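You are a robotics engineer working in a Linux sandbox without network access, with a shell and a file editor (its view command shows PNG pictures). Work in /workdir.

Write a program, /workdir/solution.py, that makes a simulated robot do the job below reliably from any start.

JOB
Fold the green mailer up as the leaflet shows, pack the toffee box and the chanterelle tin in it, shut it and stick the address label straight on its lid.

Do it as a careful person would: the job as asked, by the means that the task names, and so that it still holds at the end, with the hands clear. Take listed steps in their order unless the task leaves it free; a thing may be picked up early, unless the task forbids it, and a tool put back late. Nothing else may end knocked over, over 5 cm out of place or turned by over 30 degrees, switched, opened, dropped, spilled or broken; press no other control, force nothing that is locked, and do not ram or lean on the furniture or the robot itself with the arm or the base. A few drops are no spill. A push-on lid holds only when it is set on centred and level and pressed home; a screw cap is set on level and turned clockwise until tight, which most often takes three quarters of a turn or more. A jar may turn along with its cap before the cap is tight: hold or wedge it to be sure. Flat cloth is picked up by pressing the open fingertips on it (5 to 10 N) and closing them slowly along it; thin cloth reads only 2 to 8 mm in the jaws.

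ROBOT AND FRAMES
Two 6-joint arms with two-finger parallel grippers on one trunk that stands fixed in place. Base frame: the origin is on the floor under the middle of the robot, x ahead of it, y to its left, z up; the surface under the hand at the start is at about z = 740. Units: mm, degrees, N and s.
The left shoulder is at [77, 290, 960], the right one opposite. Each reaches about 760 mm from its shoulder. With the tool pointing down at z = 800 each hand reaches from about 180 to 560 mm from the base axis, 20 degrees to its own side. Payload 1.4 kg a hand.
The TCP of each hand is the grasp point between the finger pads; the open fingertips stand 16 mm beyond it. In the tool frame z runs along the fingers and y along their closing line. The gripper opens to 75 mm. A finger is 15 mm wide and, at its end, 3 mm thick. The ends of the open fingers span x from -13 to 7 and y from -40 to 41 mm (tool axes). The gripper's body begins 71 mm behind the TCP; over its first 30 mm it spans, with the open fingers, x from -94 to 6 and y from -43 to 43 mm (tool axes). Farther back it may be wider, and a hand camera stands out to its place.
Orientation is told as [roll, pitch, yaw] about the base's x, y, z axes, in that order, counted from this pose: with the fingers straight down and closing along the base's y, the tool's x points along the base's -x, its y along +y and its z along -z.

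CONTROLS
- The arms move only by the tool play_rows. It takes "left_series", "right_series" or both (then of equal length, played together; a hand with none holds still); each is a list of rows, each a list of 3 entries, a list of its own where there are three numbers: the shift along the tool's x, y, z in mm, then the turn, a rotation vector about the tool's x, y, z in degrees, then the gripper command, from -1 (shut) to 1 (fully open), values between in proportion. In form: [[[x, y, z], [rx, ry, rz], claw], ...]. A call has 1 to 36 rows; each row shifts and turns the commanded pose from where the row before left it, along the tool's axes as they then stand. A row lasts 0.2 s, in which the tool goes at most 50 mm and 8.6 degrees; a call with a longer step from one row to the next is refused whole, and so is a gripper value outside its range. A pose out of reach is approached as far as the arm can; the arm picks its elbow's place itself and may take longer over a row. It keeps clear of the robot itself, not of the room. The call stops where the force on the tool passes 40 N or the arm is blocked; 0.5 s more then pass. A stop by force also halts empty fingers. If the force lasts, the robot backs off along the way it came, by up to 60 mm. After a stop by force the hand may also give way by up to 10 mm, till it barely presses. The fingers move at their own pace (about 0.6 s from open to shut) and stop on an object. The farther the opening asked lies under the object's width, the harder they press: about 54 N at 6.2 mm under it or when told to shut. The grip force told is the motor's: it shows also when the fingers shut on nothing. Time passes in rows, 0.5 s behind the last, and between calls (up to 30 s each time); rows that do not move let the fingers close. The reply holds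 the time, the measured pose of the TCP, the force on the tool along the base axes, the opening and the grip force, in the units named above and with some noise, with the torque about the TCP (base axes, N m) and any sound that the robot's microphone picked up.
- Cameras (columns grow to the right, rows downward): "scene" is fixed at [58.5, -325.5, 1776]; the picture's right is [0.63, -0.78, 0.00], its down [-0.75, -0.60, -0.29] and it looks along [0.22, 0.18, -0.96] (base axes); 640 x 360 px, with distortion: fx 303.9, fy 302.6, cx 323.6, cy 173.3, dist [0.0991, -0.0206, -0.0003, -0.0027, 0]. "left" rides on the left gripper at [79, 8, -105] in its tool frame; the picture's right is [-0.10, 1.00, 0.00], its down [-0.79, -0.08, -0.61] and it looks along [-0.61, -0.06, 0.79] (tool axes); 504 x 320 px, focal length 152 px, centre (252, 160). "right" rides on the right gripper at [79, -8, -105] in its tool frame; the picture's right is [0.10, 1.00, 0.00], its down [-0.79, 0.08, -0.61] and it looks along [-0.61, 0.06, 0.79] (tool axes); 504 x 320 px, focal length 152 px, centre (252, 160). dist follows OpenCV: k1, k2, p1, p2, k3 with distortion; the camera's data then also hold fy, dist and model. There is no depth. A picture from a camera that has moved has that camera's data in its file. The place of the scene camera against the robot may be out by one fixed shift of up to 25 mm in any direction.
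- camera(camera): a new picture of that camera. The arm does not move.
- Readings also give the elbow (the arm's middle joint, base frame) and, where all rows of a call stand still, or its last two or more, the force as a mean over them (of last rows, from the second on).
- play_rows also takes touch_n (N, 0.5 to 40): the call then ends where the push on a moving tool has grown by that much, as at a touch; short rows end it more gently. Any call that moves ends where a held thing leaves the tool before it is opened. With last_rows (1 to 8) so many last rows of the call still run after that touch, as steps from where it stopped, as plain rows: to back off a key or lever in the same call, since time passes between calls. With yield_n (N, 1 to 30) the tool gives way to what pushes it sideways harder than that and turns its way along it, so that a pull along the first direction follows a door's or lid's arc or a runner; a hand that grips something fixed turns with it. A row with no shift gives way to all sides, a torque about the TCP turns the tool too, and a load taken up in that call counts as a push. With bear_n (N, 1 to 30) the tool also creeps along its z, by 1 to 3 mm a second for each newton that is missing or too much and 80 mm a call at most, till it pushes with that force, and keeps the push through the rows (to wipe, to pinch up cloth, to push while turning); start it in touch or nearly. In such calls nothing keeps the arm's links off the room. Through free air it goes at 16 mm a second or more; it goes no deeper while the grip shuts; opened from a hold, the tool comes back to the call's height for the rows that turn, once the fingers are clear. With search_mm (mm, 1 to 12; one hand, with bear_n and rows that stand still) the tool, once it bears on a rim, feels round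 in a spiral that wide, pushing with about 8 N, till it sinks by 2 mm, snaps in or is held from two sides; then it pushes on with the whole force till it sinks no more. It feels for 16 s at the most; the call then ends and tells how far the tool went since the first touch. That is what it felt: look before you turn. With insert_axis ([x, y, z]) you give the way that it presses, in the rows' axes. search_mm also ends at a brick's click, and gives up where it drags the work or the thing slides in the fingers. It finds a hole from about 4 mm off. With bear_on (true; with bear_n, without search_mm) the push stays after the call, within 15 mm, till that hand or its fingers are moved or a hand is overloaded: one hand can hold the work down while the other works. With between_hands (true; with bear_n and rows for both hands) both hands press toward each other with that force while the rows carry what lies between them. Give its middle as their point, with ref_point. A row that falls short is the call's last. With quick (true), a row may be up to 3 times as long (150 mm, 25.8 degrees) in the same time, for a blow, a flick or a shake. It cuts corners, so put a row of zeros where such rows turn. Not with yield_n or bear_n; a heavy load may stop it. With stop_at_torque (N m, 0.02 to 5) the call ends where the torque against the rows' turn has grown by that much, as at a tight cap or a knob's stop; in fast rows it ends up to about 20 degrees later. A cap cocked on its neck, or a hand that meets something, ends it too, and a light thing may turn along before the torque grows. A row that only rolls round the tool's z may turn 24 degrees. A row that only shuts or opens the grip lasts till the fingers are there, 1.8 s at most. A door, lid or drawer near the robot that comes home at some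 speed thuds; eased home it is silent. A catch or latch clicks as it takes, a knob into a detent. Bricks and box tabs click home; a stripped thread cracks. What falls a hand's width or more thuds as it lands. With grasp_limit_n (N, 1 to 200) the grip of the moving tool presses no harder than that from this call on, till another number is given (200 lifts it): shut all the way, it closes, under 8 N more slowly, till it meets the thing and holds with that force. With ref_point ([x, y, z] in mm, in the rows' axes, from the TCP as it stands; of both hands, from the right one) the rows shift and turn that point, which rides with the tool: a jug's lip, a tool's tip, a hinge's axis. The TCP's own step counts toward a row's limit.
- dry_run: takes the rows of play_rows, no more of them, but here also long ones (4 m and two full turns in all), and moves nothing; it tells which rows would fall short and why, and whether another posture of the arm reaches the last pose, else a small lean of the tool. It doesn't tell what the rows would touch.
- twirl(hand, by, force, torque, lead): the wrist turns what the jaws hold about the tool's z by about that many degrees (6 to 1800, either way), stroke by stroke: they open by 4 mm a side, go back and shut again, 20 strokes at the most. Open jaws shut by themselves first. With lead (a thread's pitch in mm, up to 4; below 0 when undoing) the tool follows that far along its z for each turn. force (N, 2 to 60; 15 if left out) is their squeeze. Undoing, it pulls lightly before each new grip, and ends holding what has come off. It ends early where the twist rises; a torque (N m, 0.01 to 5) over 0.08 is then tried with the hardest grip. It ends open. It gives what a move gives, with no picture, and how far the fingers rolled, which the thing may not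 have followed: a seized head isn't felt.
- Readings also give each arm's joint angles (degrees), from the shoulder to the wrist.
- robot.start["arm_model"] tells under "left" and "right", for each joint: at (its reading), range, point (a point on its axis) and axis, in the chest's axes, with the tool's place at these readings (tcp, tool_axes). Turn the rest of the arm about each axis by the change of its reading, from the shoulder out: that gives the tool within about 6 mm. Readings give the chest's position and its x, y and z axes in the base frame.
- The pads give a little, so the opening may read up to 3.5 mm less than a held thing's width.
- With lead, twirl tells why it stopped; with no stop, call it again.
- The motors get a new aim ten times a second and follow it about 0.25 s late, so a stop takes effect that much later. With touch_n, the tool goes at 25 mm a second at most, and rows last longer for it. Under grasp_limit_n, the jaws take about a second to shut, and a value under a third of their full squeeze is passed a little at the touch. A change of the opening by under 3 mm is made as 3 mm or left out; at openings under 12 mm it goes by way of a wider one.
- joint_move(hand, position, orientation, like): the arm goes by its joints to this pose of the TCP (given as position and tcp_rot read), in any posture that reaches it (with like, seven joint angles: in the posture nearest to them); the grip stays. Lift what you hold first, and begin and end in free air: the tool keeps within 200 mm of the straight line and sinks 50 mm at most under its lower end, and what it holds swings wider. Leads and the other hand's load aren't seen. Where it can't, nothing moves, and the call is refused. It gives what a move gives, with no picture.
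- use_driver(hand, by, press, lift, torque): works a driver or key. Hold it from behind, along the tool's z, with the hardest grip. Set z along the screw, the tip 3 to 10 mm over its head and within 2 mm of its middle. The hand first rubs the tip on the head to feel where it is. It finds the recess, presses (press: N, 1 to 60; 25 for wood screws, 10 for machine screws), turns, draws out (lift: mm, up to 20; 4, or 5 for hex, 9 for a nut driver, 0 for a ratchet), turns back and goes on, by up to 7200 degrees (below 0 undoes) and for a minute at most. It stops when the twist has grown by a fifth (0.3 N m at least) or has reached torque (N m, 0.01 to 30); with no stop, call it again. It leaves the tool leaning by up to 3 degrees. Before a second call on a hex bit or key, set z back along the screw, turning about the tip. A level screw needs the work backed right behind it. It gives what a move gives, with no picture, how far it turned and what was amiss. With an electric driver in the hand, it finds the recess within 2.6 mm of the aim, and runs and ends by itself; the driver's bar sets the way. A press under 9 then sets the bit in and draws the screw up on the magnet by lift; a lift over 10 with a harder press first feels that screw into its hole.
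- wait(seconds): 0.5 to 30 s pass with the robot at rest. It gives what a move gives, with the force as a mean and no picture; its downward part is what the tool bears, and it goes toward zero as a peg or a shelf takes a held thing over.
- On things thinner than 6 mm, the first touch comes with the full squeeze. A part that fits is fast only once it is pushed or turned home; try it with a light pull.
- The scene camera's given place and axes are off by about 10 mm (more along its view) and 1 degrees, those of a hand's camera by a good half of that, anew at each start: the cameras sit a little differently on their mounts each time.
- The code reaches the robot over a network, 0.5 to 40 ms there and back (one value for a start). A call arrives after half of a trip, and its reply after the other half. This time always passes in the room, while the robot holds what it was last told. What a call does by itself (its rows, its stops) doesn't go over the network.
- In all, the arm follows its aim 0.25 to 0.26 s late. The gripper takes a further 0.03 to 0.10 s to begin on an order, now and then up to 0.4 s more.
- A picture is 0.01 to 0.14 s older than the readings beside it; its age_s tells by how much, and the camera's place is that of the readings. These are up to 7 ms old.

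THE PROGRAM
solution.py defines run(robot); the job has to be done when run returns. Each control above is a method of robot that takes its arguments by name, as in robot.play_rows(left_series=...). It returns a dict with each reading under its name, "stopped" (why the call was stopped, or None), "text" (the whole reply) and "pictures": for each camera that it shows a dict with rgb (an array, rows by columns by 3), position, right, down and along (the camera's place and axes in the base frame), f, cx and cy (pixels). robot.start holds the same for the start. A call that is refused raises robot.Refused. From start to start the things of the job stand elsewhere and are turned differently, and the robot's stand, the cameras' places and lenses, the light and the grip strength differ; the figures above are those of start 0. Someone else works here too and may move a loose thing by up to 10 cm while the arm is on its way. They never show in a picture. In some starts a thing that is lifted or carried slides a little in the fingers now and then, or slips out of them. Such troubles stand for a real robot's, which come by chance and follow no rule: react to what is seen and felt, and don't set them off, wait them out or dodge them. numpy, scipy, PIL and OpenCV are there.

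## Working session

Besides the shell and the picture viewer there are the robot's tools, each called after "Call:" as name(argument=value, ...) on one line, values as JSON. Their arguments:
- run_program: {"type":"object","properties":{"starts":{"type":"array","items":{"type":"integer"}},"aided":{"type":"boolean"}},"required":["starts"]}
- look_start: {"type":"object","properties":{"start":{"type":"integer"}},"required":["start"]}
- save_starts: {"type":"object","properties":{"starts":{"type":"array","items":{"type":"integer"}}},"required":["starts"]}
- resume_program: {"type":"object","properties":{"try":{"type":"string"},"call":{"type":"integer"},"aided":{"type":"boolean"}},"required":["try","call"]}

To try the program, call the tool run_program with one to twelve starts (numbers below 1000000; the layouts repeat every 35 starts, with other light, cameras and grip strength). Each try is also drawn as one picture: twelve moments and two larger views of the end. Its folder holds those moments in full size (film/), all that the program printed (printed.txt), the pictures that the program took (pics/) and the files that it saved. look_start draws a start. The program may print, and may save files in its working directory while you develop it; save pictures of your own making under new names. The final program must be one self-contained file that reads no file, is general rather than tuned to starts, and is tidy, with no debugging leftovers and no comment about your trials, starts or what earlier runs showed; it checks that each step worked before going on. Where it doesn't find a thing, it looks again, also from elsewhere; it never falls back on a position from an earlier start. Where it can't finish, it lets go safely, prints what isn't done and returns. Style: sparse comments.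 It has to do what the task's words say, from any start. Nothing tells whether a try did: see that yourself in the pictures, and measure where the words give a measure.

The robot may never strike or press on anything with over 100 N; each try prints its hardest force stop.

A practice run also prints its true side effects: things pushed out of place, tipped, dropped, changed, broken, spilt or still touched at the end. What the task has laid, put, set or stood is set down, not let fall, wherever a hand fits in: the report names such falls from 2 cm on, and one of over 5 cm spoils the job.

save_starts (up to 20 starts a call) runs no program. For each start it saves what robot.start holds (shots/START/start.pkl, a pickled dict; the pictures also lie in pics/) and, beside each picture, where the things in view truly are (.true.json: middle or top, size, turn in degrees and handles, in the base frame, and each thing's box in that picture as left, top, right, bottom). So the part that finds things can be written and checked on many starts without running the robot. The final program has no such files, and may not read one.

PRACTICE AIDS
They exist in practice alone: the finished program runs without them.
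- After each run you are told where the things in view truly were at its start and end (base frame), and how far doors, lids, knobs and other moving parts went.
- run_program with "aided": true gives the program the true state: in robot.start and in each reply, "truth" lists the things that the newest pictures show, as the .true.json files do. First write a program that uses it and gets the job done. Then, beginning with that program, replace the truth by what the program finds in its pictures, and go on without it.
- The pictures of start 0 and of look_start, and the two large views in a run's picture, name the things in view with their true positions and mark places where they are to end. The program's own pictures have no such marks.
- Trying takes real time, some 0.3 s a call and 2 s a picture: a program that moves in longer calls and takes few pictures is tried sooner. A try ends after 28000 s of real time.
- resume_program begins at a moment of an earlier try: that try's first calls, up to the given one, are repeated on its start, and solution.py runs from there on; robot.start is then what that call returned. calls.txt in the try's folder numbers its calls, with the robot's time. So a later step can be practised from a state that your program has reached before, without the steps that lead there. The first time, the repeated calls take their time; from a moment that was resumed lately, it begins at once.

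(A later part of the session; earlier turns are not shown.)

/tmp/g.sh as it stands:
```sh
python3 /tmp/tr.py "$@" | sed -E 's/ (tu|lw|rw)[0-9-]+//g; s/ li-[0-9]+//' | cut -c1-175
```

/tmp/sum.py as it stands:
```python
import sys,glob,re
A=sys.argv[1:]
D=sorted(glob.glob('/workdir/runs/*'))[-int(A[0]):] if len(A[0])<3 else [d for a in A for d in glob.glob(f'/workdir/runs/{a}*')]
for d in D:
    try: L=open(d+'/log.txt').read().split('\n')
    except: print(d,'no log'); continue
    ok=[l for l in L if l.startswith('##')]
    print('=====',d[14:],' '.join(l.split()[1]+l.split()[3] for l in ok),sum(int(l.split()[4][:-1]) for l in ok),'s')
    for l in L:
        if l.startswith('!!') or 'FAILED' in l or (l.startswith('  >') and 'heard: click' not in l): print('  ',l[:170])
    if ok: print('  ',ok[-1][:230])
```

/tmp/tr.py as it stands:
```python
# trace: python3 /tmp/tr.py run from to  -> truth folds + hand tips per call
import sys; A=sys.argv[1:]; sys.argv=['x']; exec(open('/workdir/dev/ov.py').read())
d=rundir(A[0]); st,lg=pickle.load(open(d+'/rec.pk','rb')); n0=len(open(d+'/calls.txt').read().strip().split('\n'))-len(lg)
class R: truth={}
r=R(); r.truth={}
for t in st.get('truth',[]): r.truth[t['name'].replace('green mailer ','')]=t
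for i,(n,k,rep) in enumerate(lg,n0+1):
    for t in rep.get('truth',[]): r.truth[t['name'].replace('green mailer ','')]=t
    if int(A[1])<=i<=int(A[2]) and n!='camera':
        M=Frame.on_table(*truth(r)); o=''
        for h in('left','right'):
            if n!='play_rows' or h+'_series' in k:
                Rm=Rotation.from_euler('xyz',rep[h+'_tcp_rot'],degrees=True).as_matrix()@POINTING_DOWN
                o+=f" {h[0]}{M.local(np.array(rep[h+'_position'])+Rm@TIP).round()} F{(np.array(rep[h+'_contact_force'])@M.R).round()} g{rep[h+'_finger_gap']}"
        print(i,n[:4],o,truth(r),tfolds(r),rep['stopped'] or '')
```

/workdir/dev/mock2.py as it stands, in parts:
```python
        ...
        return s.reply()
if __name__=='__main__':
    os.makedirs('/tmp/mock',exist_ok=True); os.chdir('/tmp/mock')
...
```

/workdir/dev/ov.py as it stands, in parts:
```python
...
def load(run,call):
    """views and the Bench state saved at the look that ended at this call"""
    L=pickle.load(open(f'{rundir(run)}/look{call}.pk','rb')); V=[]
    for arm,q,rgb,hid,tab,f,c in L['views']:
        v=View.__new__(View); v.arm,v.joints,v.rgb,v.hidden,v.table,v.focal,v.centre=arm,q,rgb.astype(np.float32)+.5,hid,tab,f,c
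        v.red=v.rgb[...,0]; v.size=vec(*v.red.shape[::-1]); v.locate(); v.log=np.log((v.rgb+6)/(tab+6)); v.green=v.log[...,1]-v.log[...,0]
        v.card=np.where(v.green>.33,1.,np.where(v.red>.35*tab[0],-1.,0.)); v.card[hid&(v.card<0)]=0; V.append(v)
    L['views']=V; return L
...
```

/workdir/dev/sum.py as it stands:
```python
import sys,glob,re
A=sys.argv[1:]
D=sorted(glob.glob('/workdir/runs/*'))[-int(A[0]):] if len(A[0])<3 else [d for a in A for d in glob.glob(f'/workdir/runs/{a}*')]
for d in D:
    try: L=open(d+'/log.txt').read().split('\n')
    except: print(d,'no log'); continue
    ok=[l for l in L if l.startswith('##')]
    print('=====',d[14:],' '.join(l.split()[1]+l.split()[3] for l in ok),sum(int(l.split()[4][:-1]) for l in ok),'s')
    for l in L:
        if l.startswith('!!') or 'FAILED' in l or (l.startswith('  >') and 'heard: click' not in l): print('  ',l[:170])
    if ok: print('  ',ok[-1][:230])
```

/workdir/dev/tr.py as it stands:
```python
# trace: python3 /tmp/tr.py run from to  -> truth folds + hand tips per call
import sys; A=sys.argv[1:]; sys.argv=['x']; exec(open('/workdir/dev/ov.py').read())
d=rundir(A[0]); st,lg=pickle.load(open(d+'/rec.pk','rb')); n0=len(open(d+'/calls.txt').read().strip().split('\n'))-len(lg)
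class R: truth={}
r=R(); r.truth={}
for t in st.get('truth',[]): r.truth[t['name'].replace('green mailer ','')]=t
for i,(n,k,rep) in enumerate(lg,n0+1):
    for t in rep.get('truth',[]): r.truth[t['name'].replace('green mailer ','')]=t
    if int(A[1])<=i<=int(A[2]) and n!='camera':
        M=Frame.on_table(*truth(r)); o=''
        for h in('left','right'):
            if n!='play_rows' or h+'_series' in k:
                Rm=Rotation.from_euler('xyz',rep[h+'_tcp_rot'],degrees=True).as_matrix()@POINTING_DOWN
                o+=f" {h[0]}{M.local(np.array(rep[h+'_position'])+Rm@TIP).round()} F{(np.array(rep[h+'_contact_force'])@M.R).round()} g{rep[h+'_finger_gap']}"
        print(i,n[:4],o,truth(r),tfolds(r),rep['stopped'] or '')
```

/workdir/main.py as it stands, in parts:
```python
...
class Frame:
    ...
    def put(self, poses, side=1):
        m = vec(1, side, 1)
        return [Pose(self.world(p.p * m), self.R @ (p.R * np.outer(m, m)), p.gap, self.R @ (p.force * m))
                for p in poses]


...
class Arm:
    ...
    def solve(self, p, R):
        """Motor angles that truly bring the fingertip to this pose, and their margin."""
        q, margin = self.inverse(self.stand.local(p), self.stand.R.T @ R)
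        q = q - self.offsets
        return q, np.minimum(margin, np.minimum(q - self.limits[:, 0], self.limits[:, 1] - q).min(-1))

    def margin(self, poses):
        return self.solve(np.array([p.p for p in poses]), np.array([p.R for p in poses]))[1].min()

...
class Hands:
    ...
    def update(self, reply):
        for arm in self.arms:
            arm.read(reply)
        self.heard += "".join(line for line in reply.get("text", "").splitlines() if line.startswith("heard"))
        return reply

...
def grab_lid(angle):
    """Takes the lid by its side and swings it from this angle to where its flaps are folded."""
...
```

Call:
run_program(starts=[5,38,42,47], aided=true)

```text
start 5: the program ran to its end; ended at 785 s after 366 calls; force stops 0; side effects: none; picture: runs/099_start5/film.png
truly, at the start (base frame, mm): green mailer middle [397.0, 9.0, 741.0], turned -145.0 degrees; toffee box middle [573.0, 321.0, 749.0], turned 46.0 degrees; green mailer inside top [400.0, 6.0, 743.0], turned -145.0 degrees; chanterelle tin middle [404.0, 250.0, 749.0], turned -150.0 degrees; address label middle [403.0, -365.0, 815.0], turned -118.0 degrees; green mailer right outer wall middle [296.0, -63.0, 741.0], turned to -0.0 degrees (shut 90.0, open 0.0); green mailer right back ear middle [353.0, -127.0, 741.0], turned to 0.0 degrees (shut 90.0, open 0.0); green mailer right wall top middle [268.0, -82.0, 741.0], turned to -0.0 degrees (shut 90.0, open 0.0); green mailer right inner wall middle [241.0, -101.0, 741.0], turned to -0.0 degrees (shut 90.0, open 0.0); green mailer left front ear middle [442.0, 145.0, 741.0], turned to -0.0 degrees (shut 90.0, open 0.0); green mailer front wall middle [347.0, 80.0, 741.0], turned to 0.0 degrees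 (shut 90.0, open 0.0); green mailer right front ear middle [254.0, 13.0, 741.0], turned to -0.0 degrees (shut 90.0, open 0.0); green mailer back wall middle [448.0, -62.0, 741.0], turned to -0.0 degrees (shut 90.0, open 0.0); green mailer right lid wing middle [412.0, -193.0, 741.0], turned to 0.0 degrees (shut 90.0, open 0.0); green mailer lid middle [497.0, -132.0, 741.0], turned to -0.0 degrees (shut 90.0, open 0.0); green mailer left outer wall middle [499.0, 80.0, 741.0], turned to -0.0 degrees (shut 90.0, open 0.0)
truly, at the end (base frame, mm): address label middle [373.0, -33.0, 802.0], turned -91.0 degrees; green mailer left wall top middle [371.0, 69.0, 803.0], turned to 89.7 degrees (shut 90.0, open 0.0); green mailer right wall top middle [371.0, -112.0, 802.0], turned to 90.8 degrees (shut 90.0, open 0.0); green mailer left outer wall middle [371.0, 72.0, 772.0], turned to 89.5 degrees (shut 90.0, open 0.0); green mailer right outer wall middle [371.0, -115.0, 772.0], turned to 89.5 degrees (shut 90.0, open 0.0); green mailer left inner wall middle [371.0, 65.0, 773.0], turned to 89.6 degrees (shut 90.0, open 0.0); green mailer right inner wall middle [371.0, -108.0, 772.0], turned to 88.5 degrees (shut 90.0, open 0.0); label feeder middle [426.0, -377.0, 777.0], turned -118.0 degrees; green mailer lid middle [372.0, -22.0, 800.0], turned to 91.4 degrees (shut 90.0, open 0.0); green mailer front wall middle [314.0, -21.0, 772.0], turned to 89.3 degrees (shut 90.0, open 0.0); flower wreath middle [460.0, -573.0, 818.0], turned -90.0 degrees
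truly, parts that move: green mailer right outer wall turns from 90 (shut) to 0 (open) degrees: -0 at the start, -0.1 to 90.4 on the way, 89.5 at the end; green mailer right back ear turns from 90 (shut) to 0 (open) degrees: 0 at the start, -69.6 to 138.3 on the way, 89.5 at the end; green mailer right wall top turns from 90 (shut) to 0 (open) degrees: -0 at the start, -0 to 91.3 on the way, 90.8 at the end; green mailer right inner wall turns from 90 (shut) to 0 (open) degrees: -0 at the start, -0.1 to 105.1 on the way, 88.5 at the end; green mailer left front ear turns from 90 (shut) to 0 (open) degrees: -0 at the start, -9.2 to 136.6 on the way, 89.5 at the end; green mailer front wall turns from 90 (shut) to 0 (open) degrees: 0 at the start, 0 to 139.3 on the way, 89.3 at the end; green mailer right front ear turns from 90 (shut) to 0 (open) degrees: -0 at the start, -9.2 to 136.5 on the way, 89.5 at the end; green mailer back wall turns from 90 (shut) to 0 (open) degrees: -0 at the start, -0 to 158.3 on the way, 91 at the end
13 ok 360 label [  2. -11.  62.] -1.0 [799.0, 805.0] lid 91.4

start 38: the program ran to its end; ended at 833 s after 385 calls; force stops 1, the hardest at 44 N; side effects: none; picture: runs/099_start38/film.png
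truly, at the start (base frame, mm): green mailer middle [444.0, -81.0, 741.0], turned -67.0 degrees; toffee box middle [459.0, 329.0, 749.0], turned -9.0 degrees; green mailer inside top [447.0, -79.0, 743.0], turned -67.0 degrees; chanterelle tin middle [511.0, 172.0, 749.0], turned -112.0 degrees; address label middle [464.0, -414.0, 815.0], turned -82.0 degrees; green mailer left inner wall middle [369.0, 95.0, 741.0], turned to 0.0 degrees (shut 90.0, open 0.0); green mailer left wall top middle [382.0, 64.0, 741.0], turned to 0.0 degrees (shut 90.0, open 0.0); green mailer left outer wall middle [395.0, 33.0, 741.0], turned to -0.0 degrees (shut 90.0, open 0.0); green mailer left front ear middle [320.0, -9.0, 741.0], turned to -0.0 degrees (shut 90.0, open 0.0); green mailer left back ear middle [478.0, 58.0, 741.0], turned to 0.0 degrees (shut 90.0, open 0.0); green mailer front wall middle [364.0, -115.0, 741.0], turned to 0.0 degrees (shut 90.0, open 0.0); flower wreath middle [460.0, -573.0, 818.0], turned -90.0 degrees; green mailer left lid wing middle [562.0, 83.0, 741.0], turned to 0.0 degrees (shut 90.0, open 0.0); green mailer back wall middle [524.0, -47.0, 741.0], turned to -0.0 degrees (shut 90.0, open 0.0); label feeder middle [490.0, -411.0, 777.0], turned -82.0 degrees; flower wreath middle [460.0, -687.0, 818.0], turned -90.0 degrees
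truly, at the end (base frame, mm): address label middle [381.0, -100.0, 803.0], turned -78.0 degrees; green mailer left wall top middle [359.0, 2.0, 803.0], turned to 89.2 degrees (shut 90.0, open 0.0); green mailer right wall top middle [397.0, -174.0, 803.0], turned to 88.7 degrees (shut 90.0, open 0.0); green mailer left outer wall middle [358.0, 5.0, 772.0], turned to 89.5 degrees (shut 90.0, open 0.0); green mailer left inner wall middle [359.0, -2.0, 773.0], turned to 90.1 degrees (shut 90.0, open 0.0); green mailer right outer wall middle [398.0, -178.0, 772.0], turned to 89.5 degrees (shut 90.0, open 0.0); green mailer right inner wall middle [396.0, -171.0, 773.0], turned to 90.6 degrees (shut 90.0, open 0.0); green mailer front wall middle [322.0, -98.0, 772.0], turned to 89.5 degrees (shut 90.0, open 0.0); green mailer lid middle [378.0, -86.0, 800.0], turned to 91.5 degrees (shut 90.0, open 0.0); label feeder middle [490.0, -411.0, 777.0], turned -82.0 degrees; flower wreath middle [460.0, -573.0, 818.0], turned -90.0 degrees
truly, parts that move: green mailer left inner wall turns from 90 (shut) to 0 (open) degrees: 0 at the start, 0 to 109.8 on the way, 90.1 at the end; green mailer left wall top turns from 90 (shut) to 0 (open) degrees: 0 at the start, -0.1 to 93.3 on the way, 89.2 at the end; green mailer left outer wall turns from 90 (shut) to 0 (open) degrees: -0 at the start, -0 to 90.4 on the way, 89.5 at the end; green mailer left front ear turns from 90 (shut) to 0 (open) degrees: -0 at the start, -14.7 to 134.3 on the way, 89.5 at the end; green mailer left back ear turns from 90 (shut) to 0 (open) degrees: 0 at the start, -78.9 to 143.7 on the way, 89.5 at the end; green mailer front wall turns from 90 (shut) to 0 (open) degrees: 0 at the start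, 0 to 142 on the way, 89.5 at the end; green mailer left lid wing turns from 90 (shut) to 0 (open) degrees: 0 at the start, -0.3 to 172 on the way, 103 at the end; green mailer back wall turns from 90 (shut) to 0 (open) degrees: -0 at the start, -0 to 161.3 on the way, 90.9 at the end
13 ok 379 label [  0. -14.  63.] 0.0 [801.0, 805.0] lid 91.5

start 42: the program ran to its end; ended at 535 s after 253 calls; force stops 0; side effects: none; picture: runs/099_start42/film.png
truly, at the start (base frame, mm): green mailer middle [465.0, -100.0, 741.0], turned -86.0 degrees; toffee box middle [620.0, 238.0, 749.0], turned -25.0 degrees; green mailer inside top [469.0, -99.0, 743.0], turned -86.0 degrees; chanterelle tin middle [416.0, 262.0, 749.0], turned -162.0 degrees; address label middle [392.0, -425.0, 815.0], turned -105.0 degrees; green mailer right front ear middle [387.0, -220.0, 741.0], turned to -0.0 degrees (shut 90.0, open 0.0); green mailer front wall middle [378.0, -105.0, 741.0], turned to 0.0 degrees (shut 90.0, open 0.0); green mailer right outer wall middle [473.0, -223.0, 741.0], turned to -0.0 degrees (shut 90.0, open 0.0); green mailer right wall top middle [475.0, -257.0, 741.0], turned to 0.0 degrees (shut 90.0, open 0.0); green mailer left front ear middle [372.0, 10.0, 741.0], turned to -0.0 degrees (shut 90.0, open 0.0); green mailer right inner wall middle [477.0, -290.0, 741.0], turned to 0.0 degrees (shut 90.0, open 0.0); green mailer right back ear middle [558.0, -209.0, 741.0], turned to 0.0 degrees (shut 90.0, open 0.0); green mailer back wall middle [552.0, -94.0, 741.0], turned to -0.0 degrees (shut 90.0, open 0.0); green mailer left inner wall middle [453.0, 91.0, 741.0], turned to 0.0 degrees (shut 90.0, open 0.0); green mailer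 left wall top middle [455.0, 58.0, 741.0], turned to 0.0 degrees (shut 90.0, open 0.0); green mailer left outer wall middle [457.0, 24.0, 741.0], turned to -0.0 degrees (shut 90.0, open 0.0)
truly, at the end (base frame, mm): green mailer middle [409.0, 5.0, 741.0], turned -88.0 degrees; toffee box middle [405.0, 4.0, 752.0], turned -88.0 degrees; chanterelle tin middle [405.0, 6.0, 770.0], turned 93.0 degrees; green mailer left wall top middle [406.0, 95.0, 802.0], turned to 91.3 degrees (shut 90.0, open 0.0); green mailer right wall top middle [412.0, -85.0, 802.0], turned to 91.3 degrees (shut 90.0, open 0.0); green mailer right outer wall middle [412.0, -88.0, 772.0], turned to 89.5 degrees (shut 90.0, open 0.0); green mailer left outer wall middle [406.0, 99.0, 772.0], turned to 89.5 degrees (shut 90.0, open 0.0); green mailer left lid wing middle [497.0, 112.0, 846.0], turned to 0.4 degrees (shut 90.0, open 0.0); green mailer right inner wall middle [411.0, -81.0, 772.0], turned to 88.0 degrees (shut 90.0, open 0.0); green mailer left inner wall middle [406.0, 92.0, 772.0], turned to 88.1 degrees (shut 90.0, open 0.0); green mailer right lid wing middle [504.0, -96.0, 846.0], turned to 0.2 degrees (shut 90.0, open 0.0); green mailer front wall middle [352.0, 4.0, 772.0], turned to 89.0 degrees (shut 90.0, open 0.0); green mailer lid middle [500.0, 8.0, 846.0], turned to -36.8 degrees (shut 90.0, open 0.0); label feeder middle [417.0, -432.0, 777.0], turned -105.0 degrees; green mailer back wall middle [466.0, 7.0, 772.0], turned to 88.9 degrees (shut 90.0, open 0.0); green mailer tuck flap middle [547.0, 9.0, 913.0], turned to 9.7 degrees (shut 90.0, open 0.0)
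truly, parts that move: green mailer right front ear turns from 90 (shut) to 0 (open) degrees: -0 at the start, -22.1 to 136.4 on the way, 89.5 at the end; green mailer front wall turns from 90 (shut) to 0 (open) degrees: 0 at the start, 0 to 144.4 on the way, 89 at the end; green mailer right outer wall turns from 90 (shut) to 0 (open) degrees: -0 at the start, -0 to 90.4 on the way, 89.5 at the end; green mailer right wall top turns from 90 (shut) to 0 (open) degrees: 0 at the start, -0.2 to 91.5 on the way, 91.3 at the end; green mailer left front ear turns from 90 (shut) to 0 (open) degrees: -0 at the start, -22.1 to 138.4 on the way, 89.5 at the end; green mailer right inner wall turns from 90 (shut) to 0 (open) degrees: 0 at the start, 0 to 110.3 on the way, 88 at the end; green mailer right back ear turns from 90 (shut) to 0 (open) degrees: 0 at the start, -74.9 to 141.6 on the way, 89.5 at the end; green mailer back wall turns from 90 (shut) to 0 (open) degrees: -0 at the start, -0 to 160 on the way, 88.9 at the end
10 FAIL 253

start 47: the program ran to its end; ended at 808 s after 364 calls; force stops 0; side effects: none; picture: runs/099_start47/film.png
truly, at the start (base frame, mm): green mailer middle [516.0, 137.0, 741.0], turned 165.0 degrees; toffee box middle [545.0, 323.0, 749.0], turned -148.0 degrees; green mailer inside top [515.0, 133.0, 743.0], turned 165.0 degrees; chanterelle tin middle [365.0, 365.0, 749.0], turned 71.0 degrees; address label middle [533.0, -354.0, 815.0], turned -76.0 degrees; green mailer right lid wing middle [370.0, -3.0, 741.0], turned to 0.0 degrees (shut 90.0, open 0.0); green mailer right inner wall middle [332.0, 187.0, 741.0], turned to 0.0 degrees (shut 90.0, open 0.0); green mailer right wall top middle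 [364.0, 179.0, 741.0], turned to -0.0 degrees (shut 90.0, open 0.0); green mailer right back ear middle [383.0, 85.0, 741.0], turned to 0.0 degrees (shut 90.0, open 0.0); green mailer tuck flap middle [449.0, -108.0, 741.0], turned to -0.0 degrees (shut 90.0, open 0.0); green mailer right front ear middle [428.0, 250.0, 741.0], turned to -0.0 degrees (shut 90.0, open 0.0); green mailer right outer wall middle [397.0, 170.0, 741.0], turned to -0.0 degrees (shut 90.0, open 0.0); green mailer lid middle [471.0, -30.0, 741.0], turned to -0.0 degrees (shut 90.0, open 0.0); green mailer back wall middle [493.0, 53.0, 741.0], turned to -0.0 degrees (shut 90.0, open 0.0); green mailer front wall middle [539.0, 220.0, 741.0], turned to 0.0 degrees (shut 90.0, open 0.0); green mailer left lid wing middle [571.0, -58.0, 741.0], turned to 0.0 degrees (shut 90.0, open 0.0)
truly, at the end (base frame, mm): address label middle [411.0, -111.0, 802.0], turned -79.0 degrees; green mailer left wall top middle [385.0, -10.0, 803.0], turned to 90.1 degrees (shut 90.0, open 0.0); green mailer right wall top middle [423.0, -186.0, 803.0], turned to 90.1 degrees (shut 90.0, open 0.0); green mailer left outer wall middle [384.0, -7.0, 772.0], turned to 89.5 degrees (shut 90.0, open 0.0); green mailer left inner wall middle [386.0, -14.0, 773.0], turned to 89.2 degrees (shut 90.0, open 0.0); green mailer right outer wall middle [423.0, -190.0, 772.0], turned to 89.5 degrees (shut 90.0, open 0.0); green mailer right inner wall middle [422.0, -183.0, 773.0], turned to 89.2 degrees (shut 90.0, open 0.0); green mailer lid middle [404.0, -98.0, 800.0], turned to 91.5 degrees (shut 90.0, open 0.0); green mailer front wall middle [348.0, -110.0, 772.0], turned to 89.5 degrees (shut 90.0, open 0.0);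 label feeder middle [558.0, -347.0, 777.0], turned -76.0 degrees; green mailer back wall middle [459.0, -86.0, 772.0], turned to 90.9 degrees (shut 90.0, open 0.0); flower wreath middle [510.0, -573.0, 818.0], turned -90.0 degrees; peg dancer middle [420.0, -710.0, 766.0], turned -97.0 degrees
truly, parts that move: green mailer right lid wing turns from 90 (shut) to 0 (open) degrees: 0 at the start, -0.7 to 172 on the way, 99.4 at the end; green mailer right inner wall turns from 90 (shut) to 0 (open) degrees: 0 at the start, 0 to 111.3 on the way, 89.2 at the end; green mailer right wall top turns from 90 (shut) to 0 (open) degrees: -0 at the start, -0.2 to 90.9 on the way, 90.1 at the end; green mailer right back ear turns from 90 (shut) to 0 (open) degrees: 0 at the start, -74.8 to 143.8 on the way, 89.5 at the end; green mailer tuck flap turns from 90 (shut) to 0 (open) degrees: -0 at the start, -0 to 116.1 on the way, 88.1 at the end; green mailer right front ear turns from 90 (shut) to 0 (open) degrees: -0 at the start, -10.8 to 134.8 on the way, 89.5 at the end; green mailer right outer wall turns from 90 (shut) to 0 (open) degrees: -0 at the start, -0.2 to 90.4 on the way, 89.5 at the end; green mailer lid turns from 90 (shut) to 0 (open) degrees: -0 at the start, -65.9 to 91.5 on the way, 91.5 at the end
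13 ok 358 label [  4. -14.  62.] -1.0 [799.0, 805.0] lid 91.5
```

```bash
cd /workdir; python3 /tmp/sum.py 4
```

```text
===== 099_start38 0@27 1@33 2@70 3@105 4@123 5@142 6@169 7@195 8@231 9@264 10@317 11@345 12@368 13@379 1622 s
     > 162 ['stopped in row 1 (left hand): the held thing left the tool; the commanded pose is now the measured one']
     > 191 ['stopped in row 29 (right hand): the force on the tool passed its limit at 44 N (the readings are from after the stop); the commanded pose is now the measured on
    [191] r FAILED off [ 1.8 -0.8  8. ] F [  0.   0. -14.] felt [-5. -2. 15.] gap 8.7
     > 204 ['stopped in row 9 (left hand): the held thing left the tool; the commanded pose is now the measured one']
   !! [205] Setback: the toffee box slipped out.
     > 237 ['stopped in row 8 (left hand): the held thing left the tool; the commanded pose is now the measured one']
   !! [238] Setback: the chanterelle tin slipped out.
     > 329 ['stopped in row 1 (right hand): the held thing left the tool; the commanded pose is now the measured one']
     > 332 ['stopped in row 3 (right hand): the held thing left the tool; the commanded pose is now the measured one']
     > 334 ['stopped in row 1 (right hand): the held thing left the tool; the commanded pose is now the measured one']
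   ## 13 ok @379 67s [378. -86.  12.] fr90 ba91 li92 tu88 lfe90 lbe90 lw103 lo90 lr89 li90 rfe90 rbe90 rw99 ro90 rr89 ri91 label [  0. -14.  63.] 0.0 [801.0, 805.0] lid 91.5 
===== 099_start42 0@27 1@33 2@70 3@105 4@123 5@142 6@169 7@195 8@212 9@228 10@253 1114 s
   !! [231] Setback: the right hand did not get to its place.
   !! [242] Setback: the right hand did not get to its place.
   !! [253] Setback: the right hand did not get to its place.
   ## 10 FAIL @253 29s [409.   5.   2.] fr89 ba89 li-37 tu10 lfe90 lbe90 lo90 lr91 li88 rfe90 rbe90 ro90 rr91 ri88  
===== 099_start47 0@27 1@33 2@85 3@120 4@138 5@157 6@182 7@209 8@227 9@243 10@296 11@324 12@347 13@358 1644 s
     > 196 ['stopped in row 21 (right hand): the held thing left the tool; the commanded pose is now the measured one']
     > 310 ['stopped in row 2 (right hand): the held thing left the tool; the commanded pose is now the measured one']
     > 312 ['stopped in row 1 (right hand): the held thing left the tool; the commanded pose is now the measured one']
     > 314 ['stopped in row 2 (right hand): the held thing left the tool; the commanded pose is now the measured one']
   ## 13 ok @358 66s [404. -98.  12.] fr90 ba91 li92 tu88 lfe90 lbe90 lw103 lo90 lr90 li89 rfe90 rbe90 rw99 ro90 rr90 ri89 label [  4. -14.  62.] -1.0 [799.0, 805.0] lid 91.5 
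===== 099_start5 0@27 1@33 2@79 3@118 4@136 5@155 6@184 7@210 8@227 9@242 10@303 11@330 12@345 13@360 1626 s
     > 175 ['stopped in row 1 (left hand): the held thing left the tool; the commanded pose is now the measured one']
     > 176 ['stopped in row 1 (left hand): the held thing left the tool; the commanded pose is now the measured one']
     > 318 ['stopped in row 2 (right hand): the held thing left the tool; the commanded pose is now the measured one']
     > 320 ['stopped in row 1 (right hand): the held thing left the tool; the commanded pose is now the measured one']
   ## 13 ok @360 61s [371. -22.   0.] fr89 ba91 li91 tu88 lfe90 lbe90 lw103 lo90 lr90 li90 rfe90 rbe90 rw100 ro90 rr91 ri88 label [  2. -11.  62.] -1.0 [799.0, 805.0] lid 91.4 
```

View /workdir/runs/099_start5/film.png

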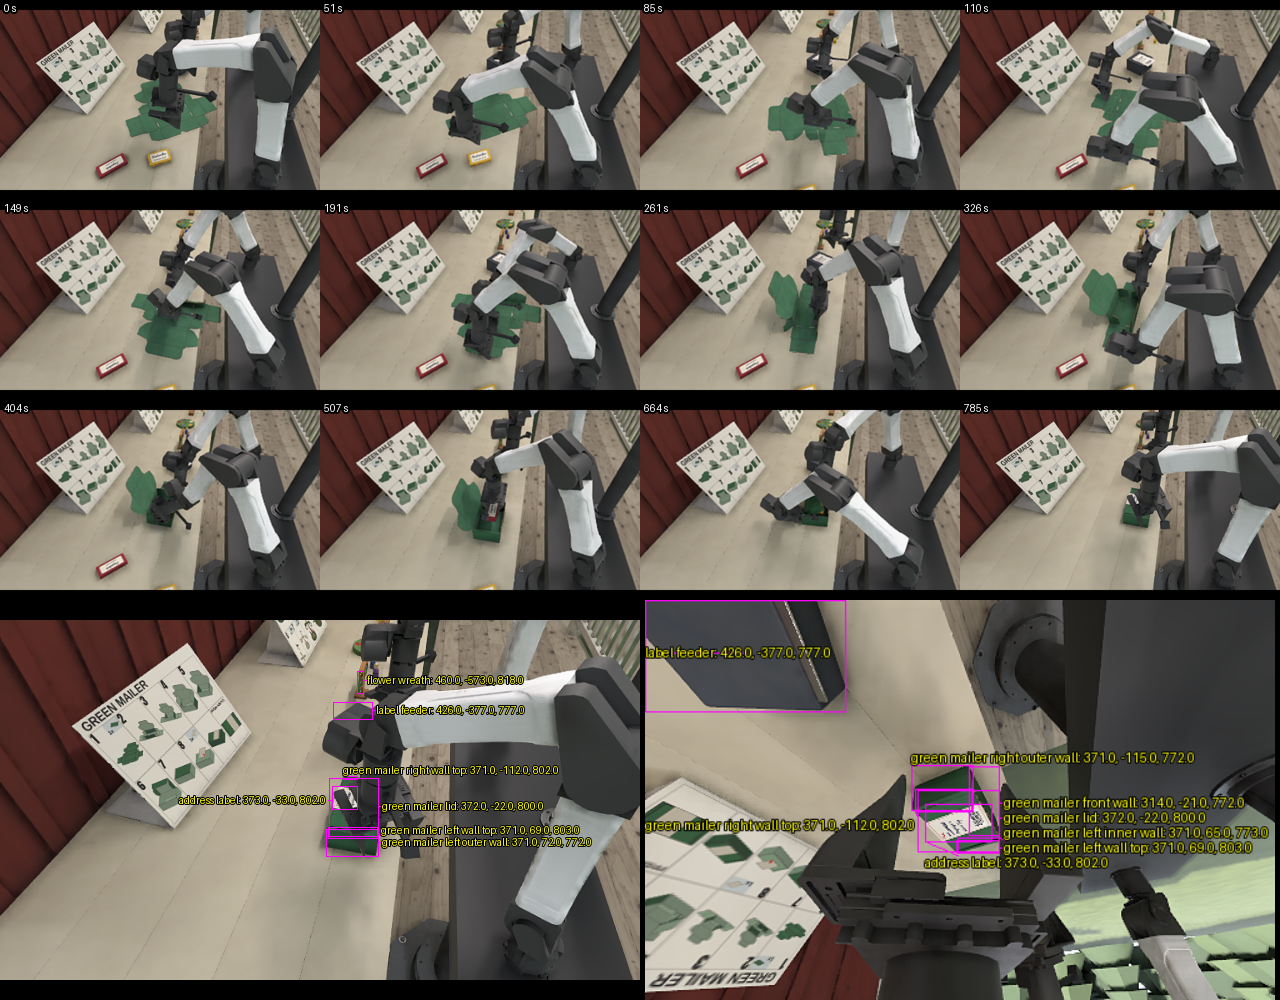

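```bash
cd /workdir; sed -n '/== 9/,$p' runs/099_start42/log.txt | cut -c1-200 | head -30; grep -m1 "^{" runs/099_start42/log.txt; sh /tmp/g.sh 099_start38 186 194; sed -n '/== 8/,/== 10/p' runs/099_start38/log.txt | cut -c1-150
```

```text
== 9 pack the chanterelle tin
 [214] good cha True [387. 352.  17.] err [-7. -0.] -1
 [222] look True [403.   7.   2.] d [0. 0. 0.] err [-6.  2.  0.] [(243, 0.74), (97, 0.29)] fr90/89 ba86/89 li-34/-37 tu8/10 lfe84/90 rfe83/90 lbe82/90 rbe81/90 lo86/90 ro89/90
 [224] l  off [-1.2  1.8 -1. ] F [ 0.  0. -2.] felt [-3.  1.  2.] gap 51.5
 [225] l  off [-1.   1.5 -1.5] F [ 0.  0. -2.] felt [ 1. -0.  0.] gap 62.5
## 9 ok @228 47s [409.   5.   2.] fr89 ba89 li-37 tu10 lfe90 lbe90 lo90 lr91 li88 rfe90 rbe90 ro90 rr91 ri88  tof[-4. -1. 12.]-90 cha[-4.  1. 30.]91
== 10 fold the lid's flaps
 [231] look True [402.   8.   2.] d [-0.  1. -0.] err [-7.  3. -0.] [(300, 0.87), (298, 0.87)] fr92/89 ba85/89 li-30/-37 tu8/10 lfe82/90 rfe83/90 lbe77/90 rbe77/90 lo89/90 ro90/90
!! [231] Setback: the right hand did not get to its place.
 [239] look True [402.   8.   2.] d [-0. -1.  0.] err [-7.  3. -0.] [(309, 0.84), (306, 0.84)] fr92/89 ba85/89 li-27/-37 tu8/10 lfe82/90 rfe83/90 lbe75/90 rbe77/90 lo89/90 ro91/90 lw1/0 rw1/0
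 [242] look True [402.   8.   2.] d [-0.  0.  0.] err [-7.  3.  0.] [(306, 0.84), (307, 0.84)] fr92/89 ba85/89 li-27/-37 tu8/10 lfe81/90 rfe83/90 lbe75/90 rbe77/90 lo89/90 ro91/90 lw1/0 rw4/0
!! [242] Setback: the right hand did not get to its place.
 [250] look True [401.   9.   2.] d [-1.  1. -0.] err [-8.  4.  0.] [(301, 0.81), (303, 0.81)] fr91/89 ba84/89 li-26/-37 tu8/10 lfe82/90 rfe83/90 lbe75/90 rbe77/90 lo89/90 ro90/90 lw1/0 rw4/0
 [253] look True [402.   9.   2.] d [ 1.  1. -0.] err [-7.  4. -0.] [(310, 0.81), (306, 0.81)] fr91/89 ba84/89 li-27/-37 tu8/10 lfe81/90 rfe82/90 lbe75/90 rbe76/90 lo89/90 ro90/90 lw3/0 rw4/0
!! [253] Setback: the right hand did not get to its place.
## 10 FAIL @253 29s [409.   5.   2.] fr89 ba89 li-37 tu10 lfe90 lbe90 lo90 lr91 li88 rfe90 rbe90 ro90 rr91 ri88  
{'front wall': array([398., -65.,  90.]), 'back wall': array([398., -65.,  90.]), 'right ears': array([398., -35.,  10.]), 'left side': array([398., -50., -10.]), 'right side': array([398.,  10.,   0.]), 'packing': array([398.,  10.,   0.]), 'flaps': array([398.,  10.,   0.]), 'shutting': array([398., -20.,   0.]), 'nudging': array([398., -65.,  90.])} label [ 388.8 -422.4  -14.9] {'toffee box': array([613.8, 240.9, 154.3]), 'chanterelle tin': array([413.4, 265.8,  17.6])} err [-7.4  3.5 -0.3]
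186 play  l[-4. 89. 29.] F[0. 2. 6.] g9.0 [398. -56. -14.] fr89 ba88 lfe90 lbe90 lo90 lr92 li89 rfe90 rbe90 ro90 rr72 ri108 
187 play  r[ 30. -97.  10.] F[ 2.  2. -2.] g13.7 [398. -57. -14.] fr89 ba88 lfe90 lbe90 lo90 lr92 li89 rfe90 rbe90 ro90 rr75 ri104 
188 wait  l[-4. 90. 29.] F[-1.  2.  8.] g9.0 r[ 30. -97.  10.] F[ 2.  2. -2.] g13.7 [398. -57. -14.] fr89 ba88 lfe90 lbe90 lo90 lr92 li89 rfe90 rbe90 ro90 rr75 ri104 
189 play  r[ 30. -96.  10.] F[0. 3. 1.] g8.7 [397. -58. -14.] fr89 ba88 lfe90 lbe90 lo90 lr91 li89 rfe90 rbe90 ro90 rr76 ri104 
190 wait  l[-3. 90. 29.] F[-1.  2.  6.] g9.0 r[ 30. -96.  10.] F[ 1.  1. -0.] g8.7 [397. -58. -14.] fr89 ba88 lfe90 lbe90 lo90 lr91 li89 rfe90 rbe90 ro90 rr76 ri104 
191 play  r[ 32. -98.  10.] F[-4. -3. 15.] g8.7 [400. -59. -14.] fr89 ba88 lfe90 lbe90 lo90 lr91 li89 rfe90 rbe90 ro90 rr78 ri102 stopped in row 29 (right hand): the force on 
192 wait  l[-3. 89. 31.] F[1. 1. 1.] g8.7 r[ 31. -98.  10.] F[-4. -3. 13.] g8.7 [400. -59. -14.] fr89 ba88 lfe90 lbe90 lo90 lr91 li89 rfe90 rbe90 ro90 rr78 ri102 
193 play  r[ 26. -97.   6.] F[-1. -0. -3.] g13.7 [399. -59. -14.] fr89 ba88 lfe90 lbe90 lo90 lr91 li90 rfe90 rbe90 ro90 rr89 ri90 
194 wait  l[-4. 89. 30.] F[1. 0. 2.] g8.7 r[ 26. -98.   6.] F[ 1.  1. -1.] g13.7 [399. -59. -14.] fr89 ba88 lfe90 lbe90 lo90 lr91 li90 rfe90 rbe90 ro90 rr89 ri90 
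== 8 pack the toffee box
 [197] l  off [ 0.4 -5.7 -1.2] F [ 0.  0. -6.] felt [ 4. -2.  4.] gap 8.7
 [200] good tof True [461. 355. 153.] err [-1.  6.] 1
  > 204 ['stopped in row 9 (left hand): the held thing left the tool; the commanded pose is now the measured one']
!! [205] Setback: the toffee box slipped out.
 [213] look True [393. -58. -13.] d [ 7. -8.  2.] err [7. 5. 1.] [(301, 0.93), (303, 0.93)] fr88/89 ba89/89 li-33/-35 tu6/9 lfe80/90 rfe80/90 lbe80/90
 [217] good tof True [459. 356. 154.] err [-1.  7.] 1
 [225] look True [392. -58. -14.] d [-2.  0. -1.] err [6. 5. 0.] [(202, 0.74), (202, 0.74)] fr92/89 ba86/89 li-33/-35 tu9/9 lfe80/90 rfe82/90 lbe80/90
 [227] l  off [-0.9  0.9  3.7] F [ 0.  0. -2.] felt [-6.  5. 10.] gap 44.5
 [228] l  off [-1.   0.2  5. ] F [ 0.  0. -2.] felt [ 1. -0.  0.] gap 55.4
## 8 ok @231 87s [386. -63. -14.] fr89 ba89 li-35 tu9 lfe90 lbe90 lo90 lr90 li90 rfe90 rbe90 ro90 rr89 ri90  tof[-4. -1. 12.]-91 cha[-137.  375.    9.
== 9 pack the chanterelle tin
 [233] good cha True [341. 338.  69.] err [-3.  4.] 1
  > 237 ['stopped in row 8 (left hand): the held thing left the tool; the commanded pose is now the measured one']
!! [238] Setback: the chanterelle tin slipped out.
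 [246] look True [392. -58. -13.] d [0. 0. 1.] err [6. 5. 1.] [(298, 0.92)] fr89/89 ba89/89 li-32/-35 tu9/9 lfe81/90 rfe81/90 lbe81/90 rbe80/90 lo90/9
 [250] good cha True [338. 341.  67.] err [-2.  4.] 2
 [258] look True [391. -58. -13.] d [-1.  0.  0.] err [5. 5. 1.] [(250, 0.71), (251, 0.71)] fr91/89 ba84/89 li-30/-35 tu10/9 lfe81/90 rfe82/90 lbe80/9
 [260] l  off [-1.8  1.5  0.5] F [ 0.  0. -2.] felt [-0.  0.  5.] gap 51.5
 [261] l  off [-2.   1.4  0.8] F [ 0.  0. -2.] felt [ 0. -1. -0.] gap 62.4
## 9 ok @264 93s [386. -63. -14.] fr89 ba89 li-35 tu9 lfe90 lbe90 lo90 lr90 li90 rfe90 rbe90 ro90 rr89 ri90  tof[-4. -1. 12.]-91 cha[-6. -0. 30.]89
== 10 fold the lid's flaps
```

```bash
cd /workdir; cat > /tmp/gl.py <<'E'
import sys,glob,pickle; sys.path.insert(0,'/workdir')
import main; from main import *
sys.modules['__main__'].__dict__.update(vars(main))
np.set_printoptions(precision=0,suppress=True,linewidth=200)
for d in sorted(glob.glob('/workdir/runs/09[59]*')):
    try: job=pickle.load(open(d+'/step9.pk','rb'))[0]
    except: continue
    a=job.arms[-1]; print(d[14:],job.places['packing'],job.mailer.place,round(job.lid_angle),a.offsets)
    for l in(-25,-30,-35,-40):
        s=grab_lid(l); P=job.mailer.put(s.hover+s.enter+s.work[:3]); print('  ',l,np.array([a.margin([p]) for p in P]), a.solve(P[0].p,P[0].R)[0], a.solve(P[3].p,P[3].R)[0])
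print(a.limits.T)
E
python3 /tmp/gl.py
```

```text
095_start14 [386. 160.   0.] [388. 159.   2.] -37 [-2. -0.  0.  1.  0. -3.]
   -25 [31. 27. 24. 25. 25. 25. 27. 30.] [ 24.  50.  57.  49. -57. -40.] [ 31.  58.  53.  33. -63. -22.]
   -30 [22. 22. 18. 21. 21. 21. 26. 28.] [ 23.  56.  48.  58. -58. -40.] [ 30.  62.  46.  39. -65. -20.]
   -35 [13. 14. 11. 14. 14. 14. 24. 27.] [ 23.  63.  36.  67. -60. -41.] [ 30.  67.  38.  45. -67. -18.]
   -40 [ 4.  6.  5.  8.  8.  8. 18. 25.] [ 22.  72.  19.  80. -62. -41.] [ 29.  73.  28.  52. -70. -17.]
095_start17 [386.  85.   0.] [388.  79.   0.] -37 [ 3.  0.  0. -4.  1. -1.]
   -25 [28. 23. 20. 20. 20. 20. 22. 24.] [  9.  47.  63.  64. -60. -58.] [ 17.  52.  63.  48. -68. -39.]
   -30 [27. 21. 18. 18. 18. 18. 21. 23.] [  9.  53.  54.  73. -61. -58.] [ 17.  56.  56.  55. -70. -39.]
   -35 [18. 19. 17. 17. 17. 17. 19. 22.] [  9.  59.  43.  83. -62. -59.] [ 16.  61.  48.  63. -71. -39.]
   -40 [ 8. 10. 11. 14. 14. 14. 18. 20.] [  8.  67.  29.  94. -63. -60.] [ 16.  67.  38.  72. -73. -40.]
099_start38 [386. -50. -15.] [391. -58. -13.] -36 [ 1.  0.  0. -4. -0.  5.]
   -25 [29. 23. 20. 20. 20. 20. 22. 23.] [ -9.  35.  83.  68. -59. -78.] [  0.  40.  86.  51. -68. -59.]
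   -30 [27. 23. 19. 19. 19. 19. 20. 22.] [-10.  40.  76.  75. -59. -78.] [ -0.  44.  80.  58. -69. -60.]
   -35 [19. 22. 18. 18. 18. 18. 19. 21.] [-10.  46.  69.  83. -60. -79.] [ -1.  48.  73.  66. -70. -61.]
   -40 [12. 18. 17. 17. 17. 17. 18. 20.] [-10.  51.  61.  90. -60. -79.] [ -1.  53.  66.  74. -71. -62.]
099_start42 [398.  10.   0.] [403.   7.   2.] -37 [-0.  0.  1. -0. -0.  3.]
   -25 [17. 19. 19. 20. 20. 20. 20. 21.] [  3.  56.  46.  85. -59. -82.] [ 11.  60.  47.  76. -68. -70.]
   -30 [ 6.  9. 10. 13. 13. 13. 20. 21.] [  3.  64.  33.  96. -59. -82.] [ 11.  66.  36.  86. -69. -70.]
   -35 [-9. -6. -3.  2.  2.  2. 17. 20.] [  3.  75.  12. 110. -59. -82.] [ 11.  75.  20.  99. -70. -72.]
   -40 [-19. -16. -13. -13. -13. -13.   9.  20.] [  3.  83.  -1. 120. -59. -82.] [ 11.  87.  -1. 115. -70. -73.]
099_start47 [374. -65. -10.] [379. -69.  -8.] -36 [-2.  0.  1.  3.  1.  2.]
   -25 [24. 23. 19. 19. 19. 19. 20. 20.] [ -8.  41.  73.  74. -60. -86.] [  2.  44.  75.  63. -69. -72.]
   -30 [17. 21. 18. 18. 18. 18. 19. 20.] [ -8.  46.  65.  82. -60. -86.] [  2.  49.  68.  71. -70. -73.]
   -35 [10. 13. 18. 18. 18. 18. 18. 19.] [ -8.  52.  57.  89. -60. -85.] [  1.  54.  61.  79. -70. -74.]
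   -40 [ 2.  5. 10. 11. 11. 11. 18. 19.] [ -8.  58.  48.  96. -59. -85.] [  1.  60.  53.  87. -71. -75.]
099_start5 [386.  70.   0.] [389.  69.   2.] -36 [ 0.  0.  1. -0. -1.  1.]
   -25 [28. 23. 20. 20. 20. 20. 22. 24.] [ 11.  51.  56.  68. -59. -64.] [ 18.  55.  57.  53. -67. -47.]
   -30 [20. 21. 19. 19. 19. 19. 21. 23.] [ 10.  57.  45.  78. -60. -65.] [ 18.  60.  48.  62. -68. -47.]
   -35 [11. 11. 11. 14. 14. 14. 19. 22.] [ 10.  65.  32.  89. -60. -65.] [ 18.  66.  38.  71. -70. -48.]
   -40 [-3.  2.  3.  6.  6.  6. 18. 20.] [ 10.  77.   9. 105. -61. -66.] [ 17.  74.  24.  83. -71. -49.]
[[-148.  -88.  -12.  -74.  -88. -118.]
 [ 173.  118.  161.  102.   88.  118.]]
```

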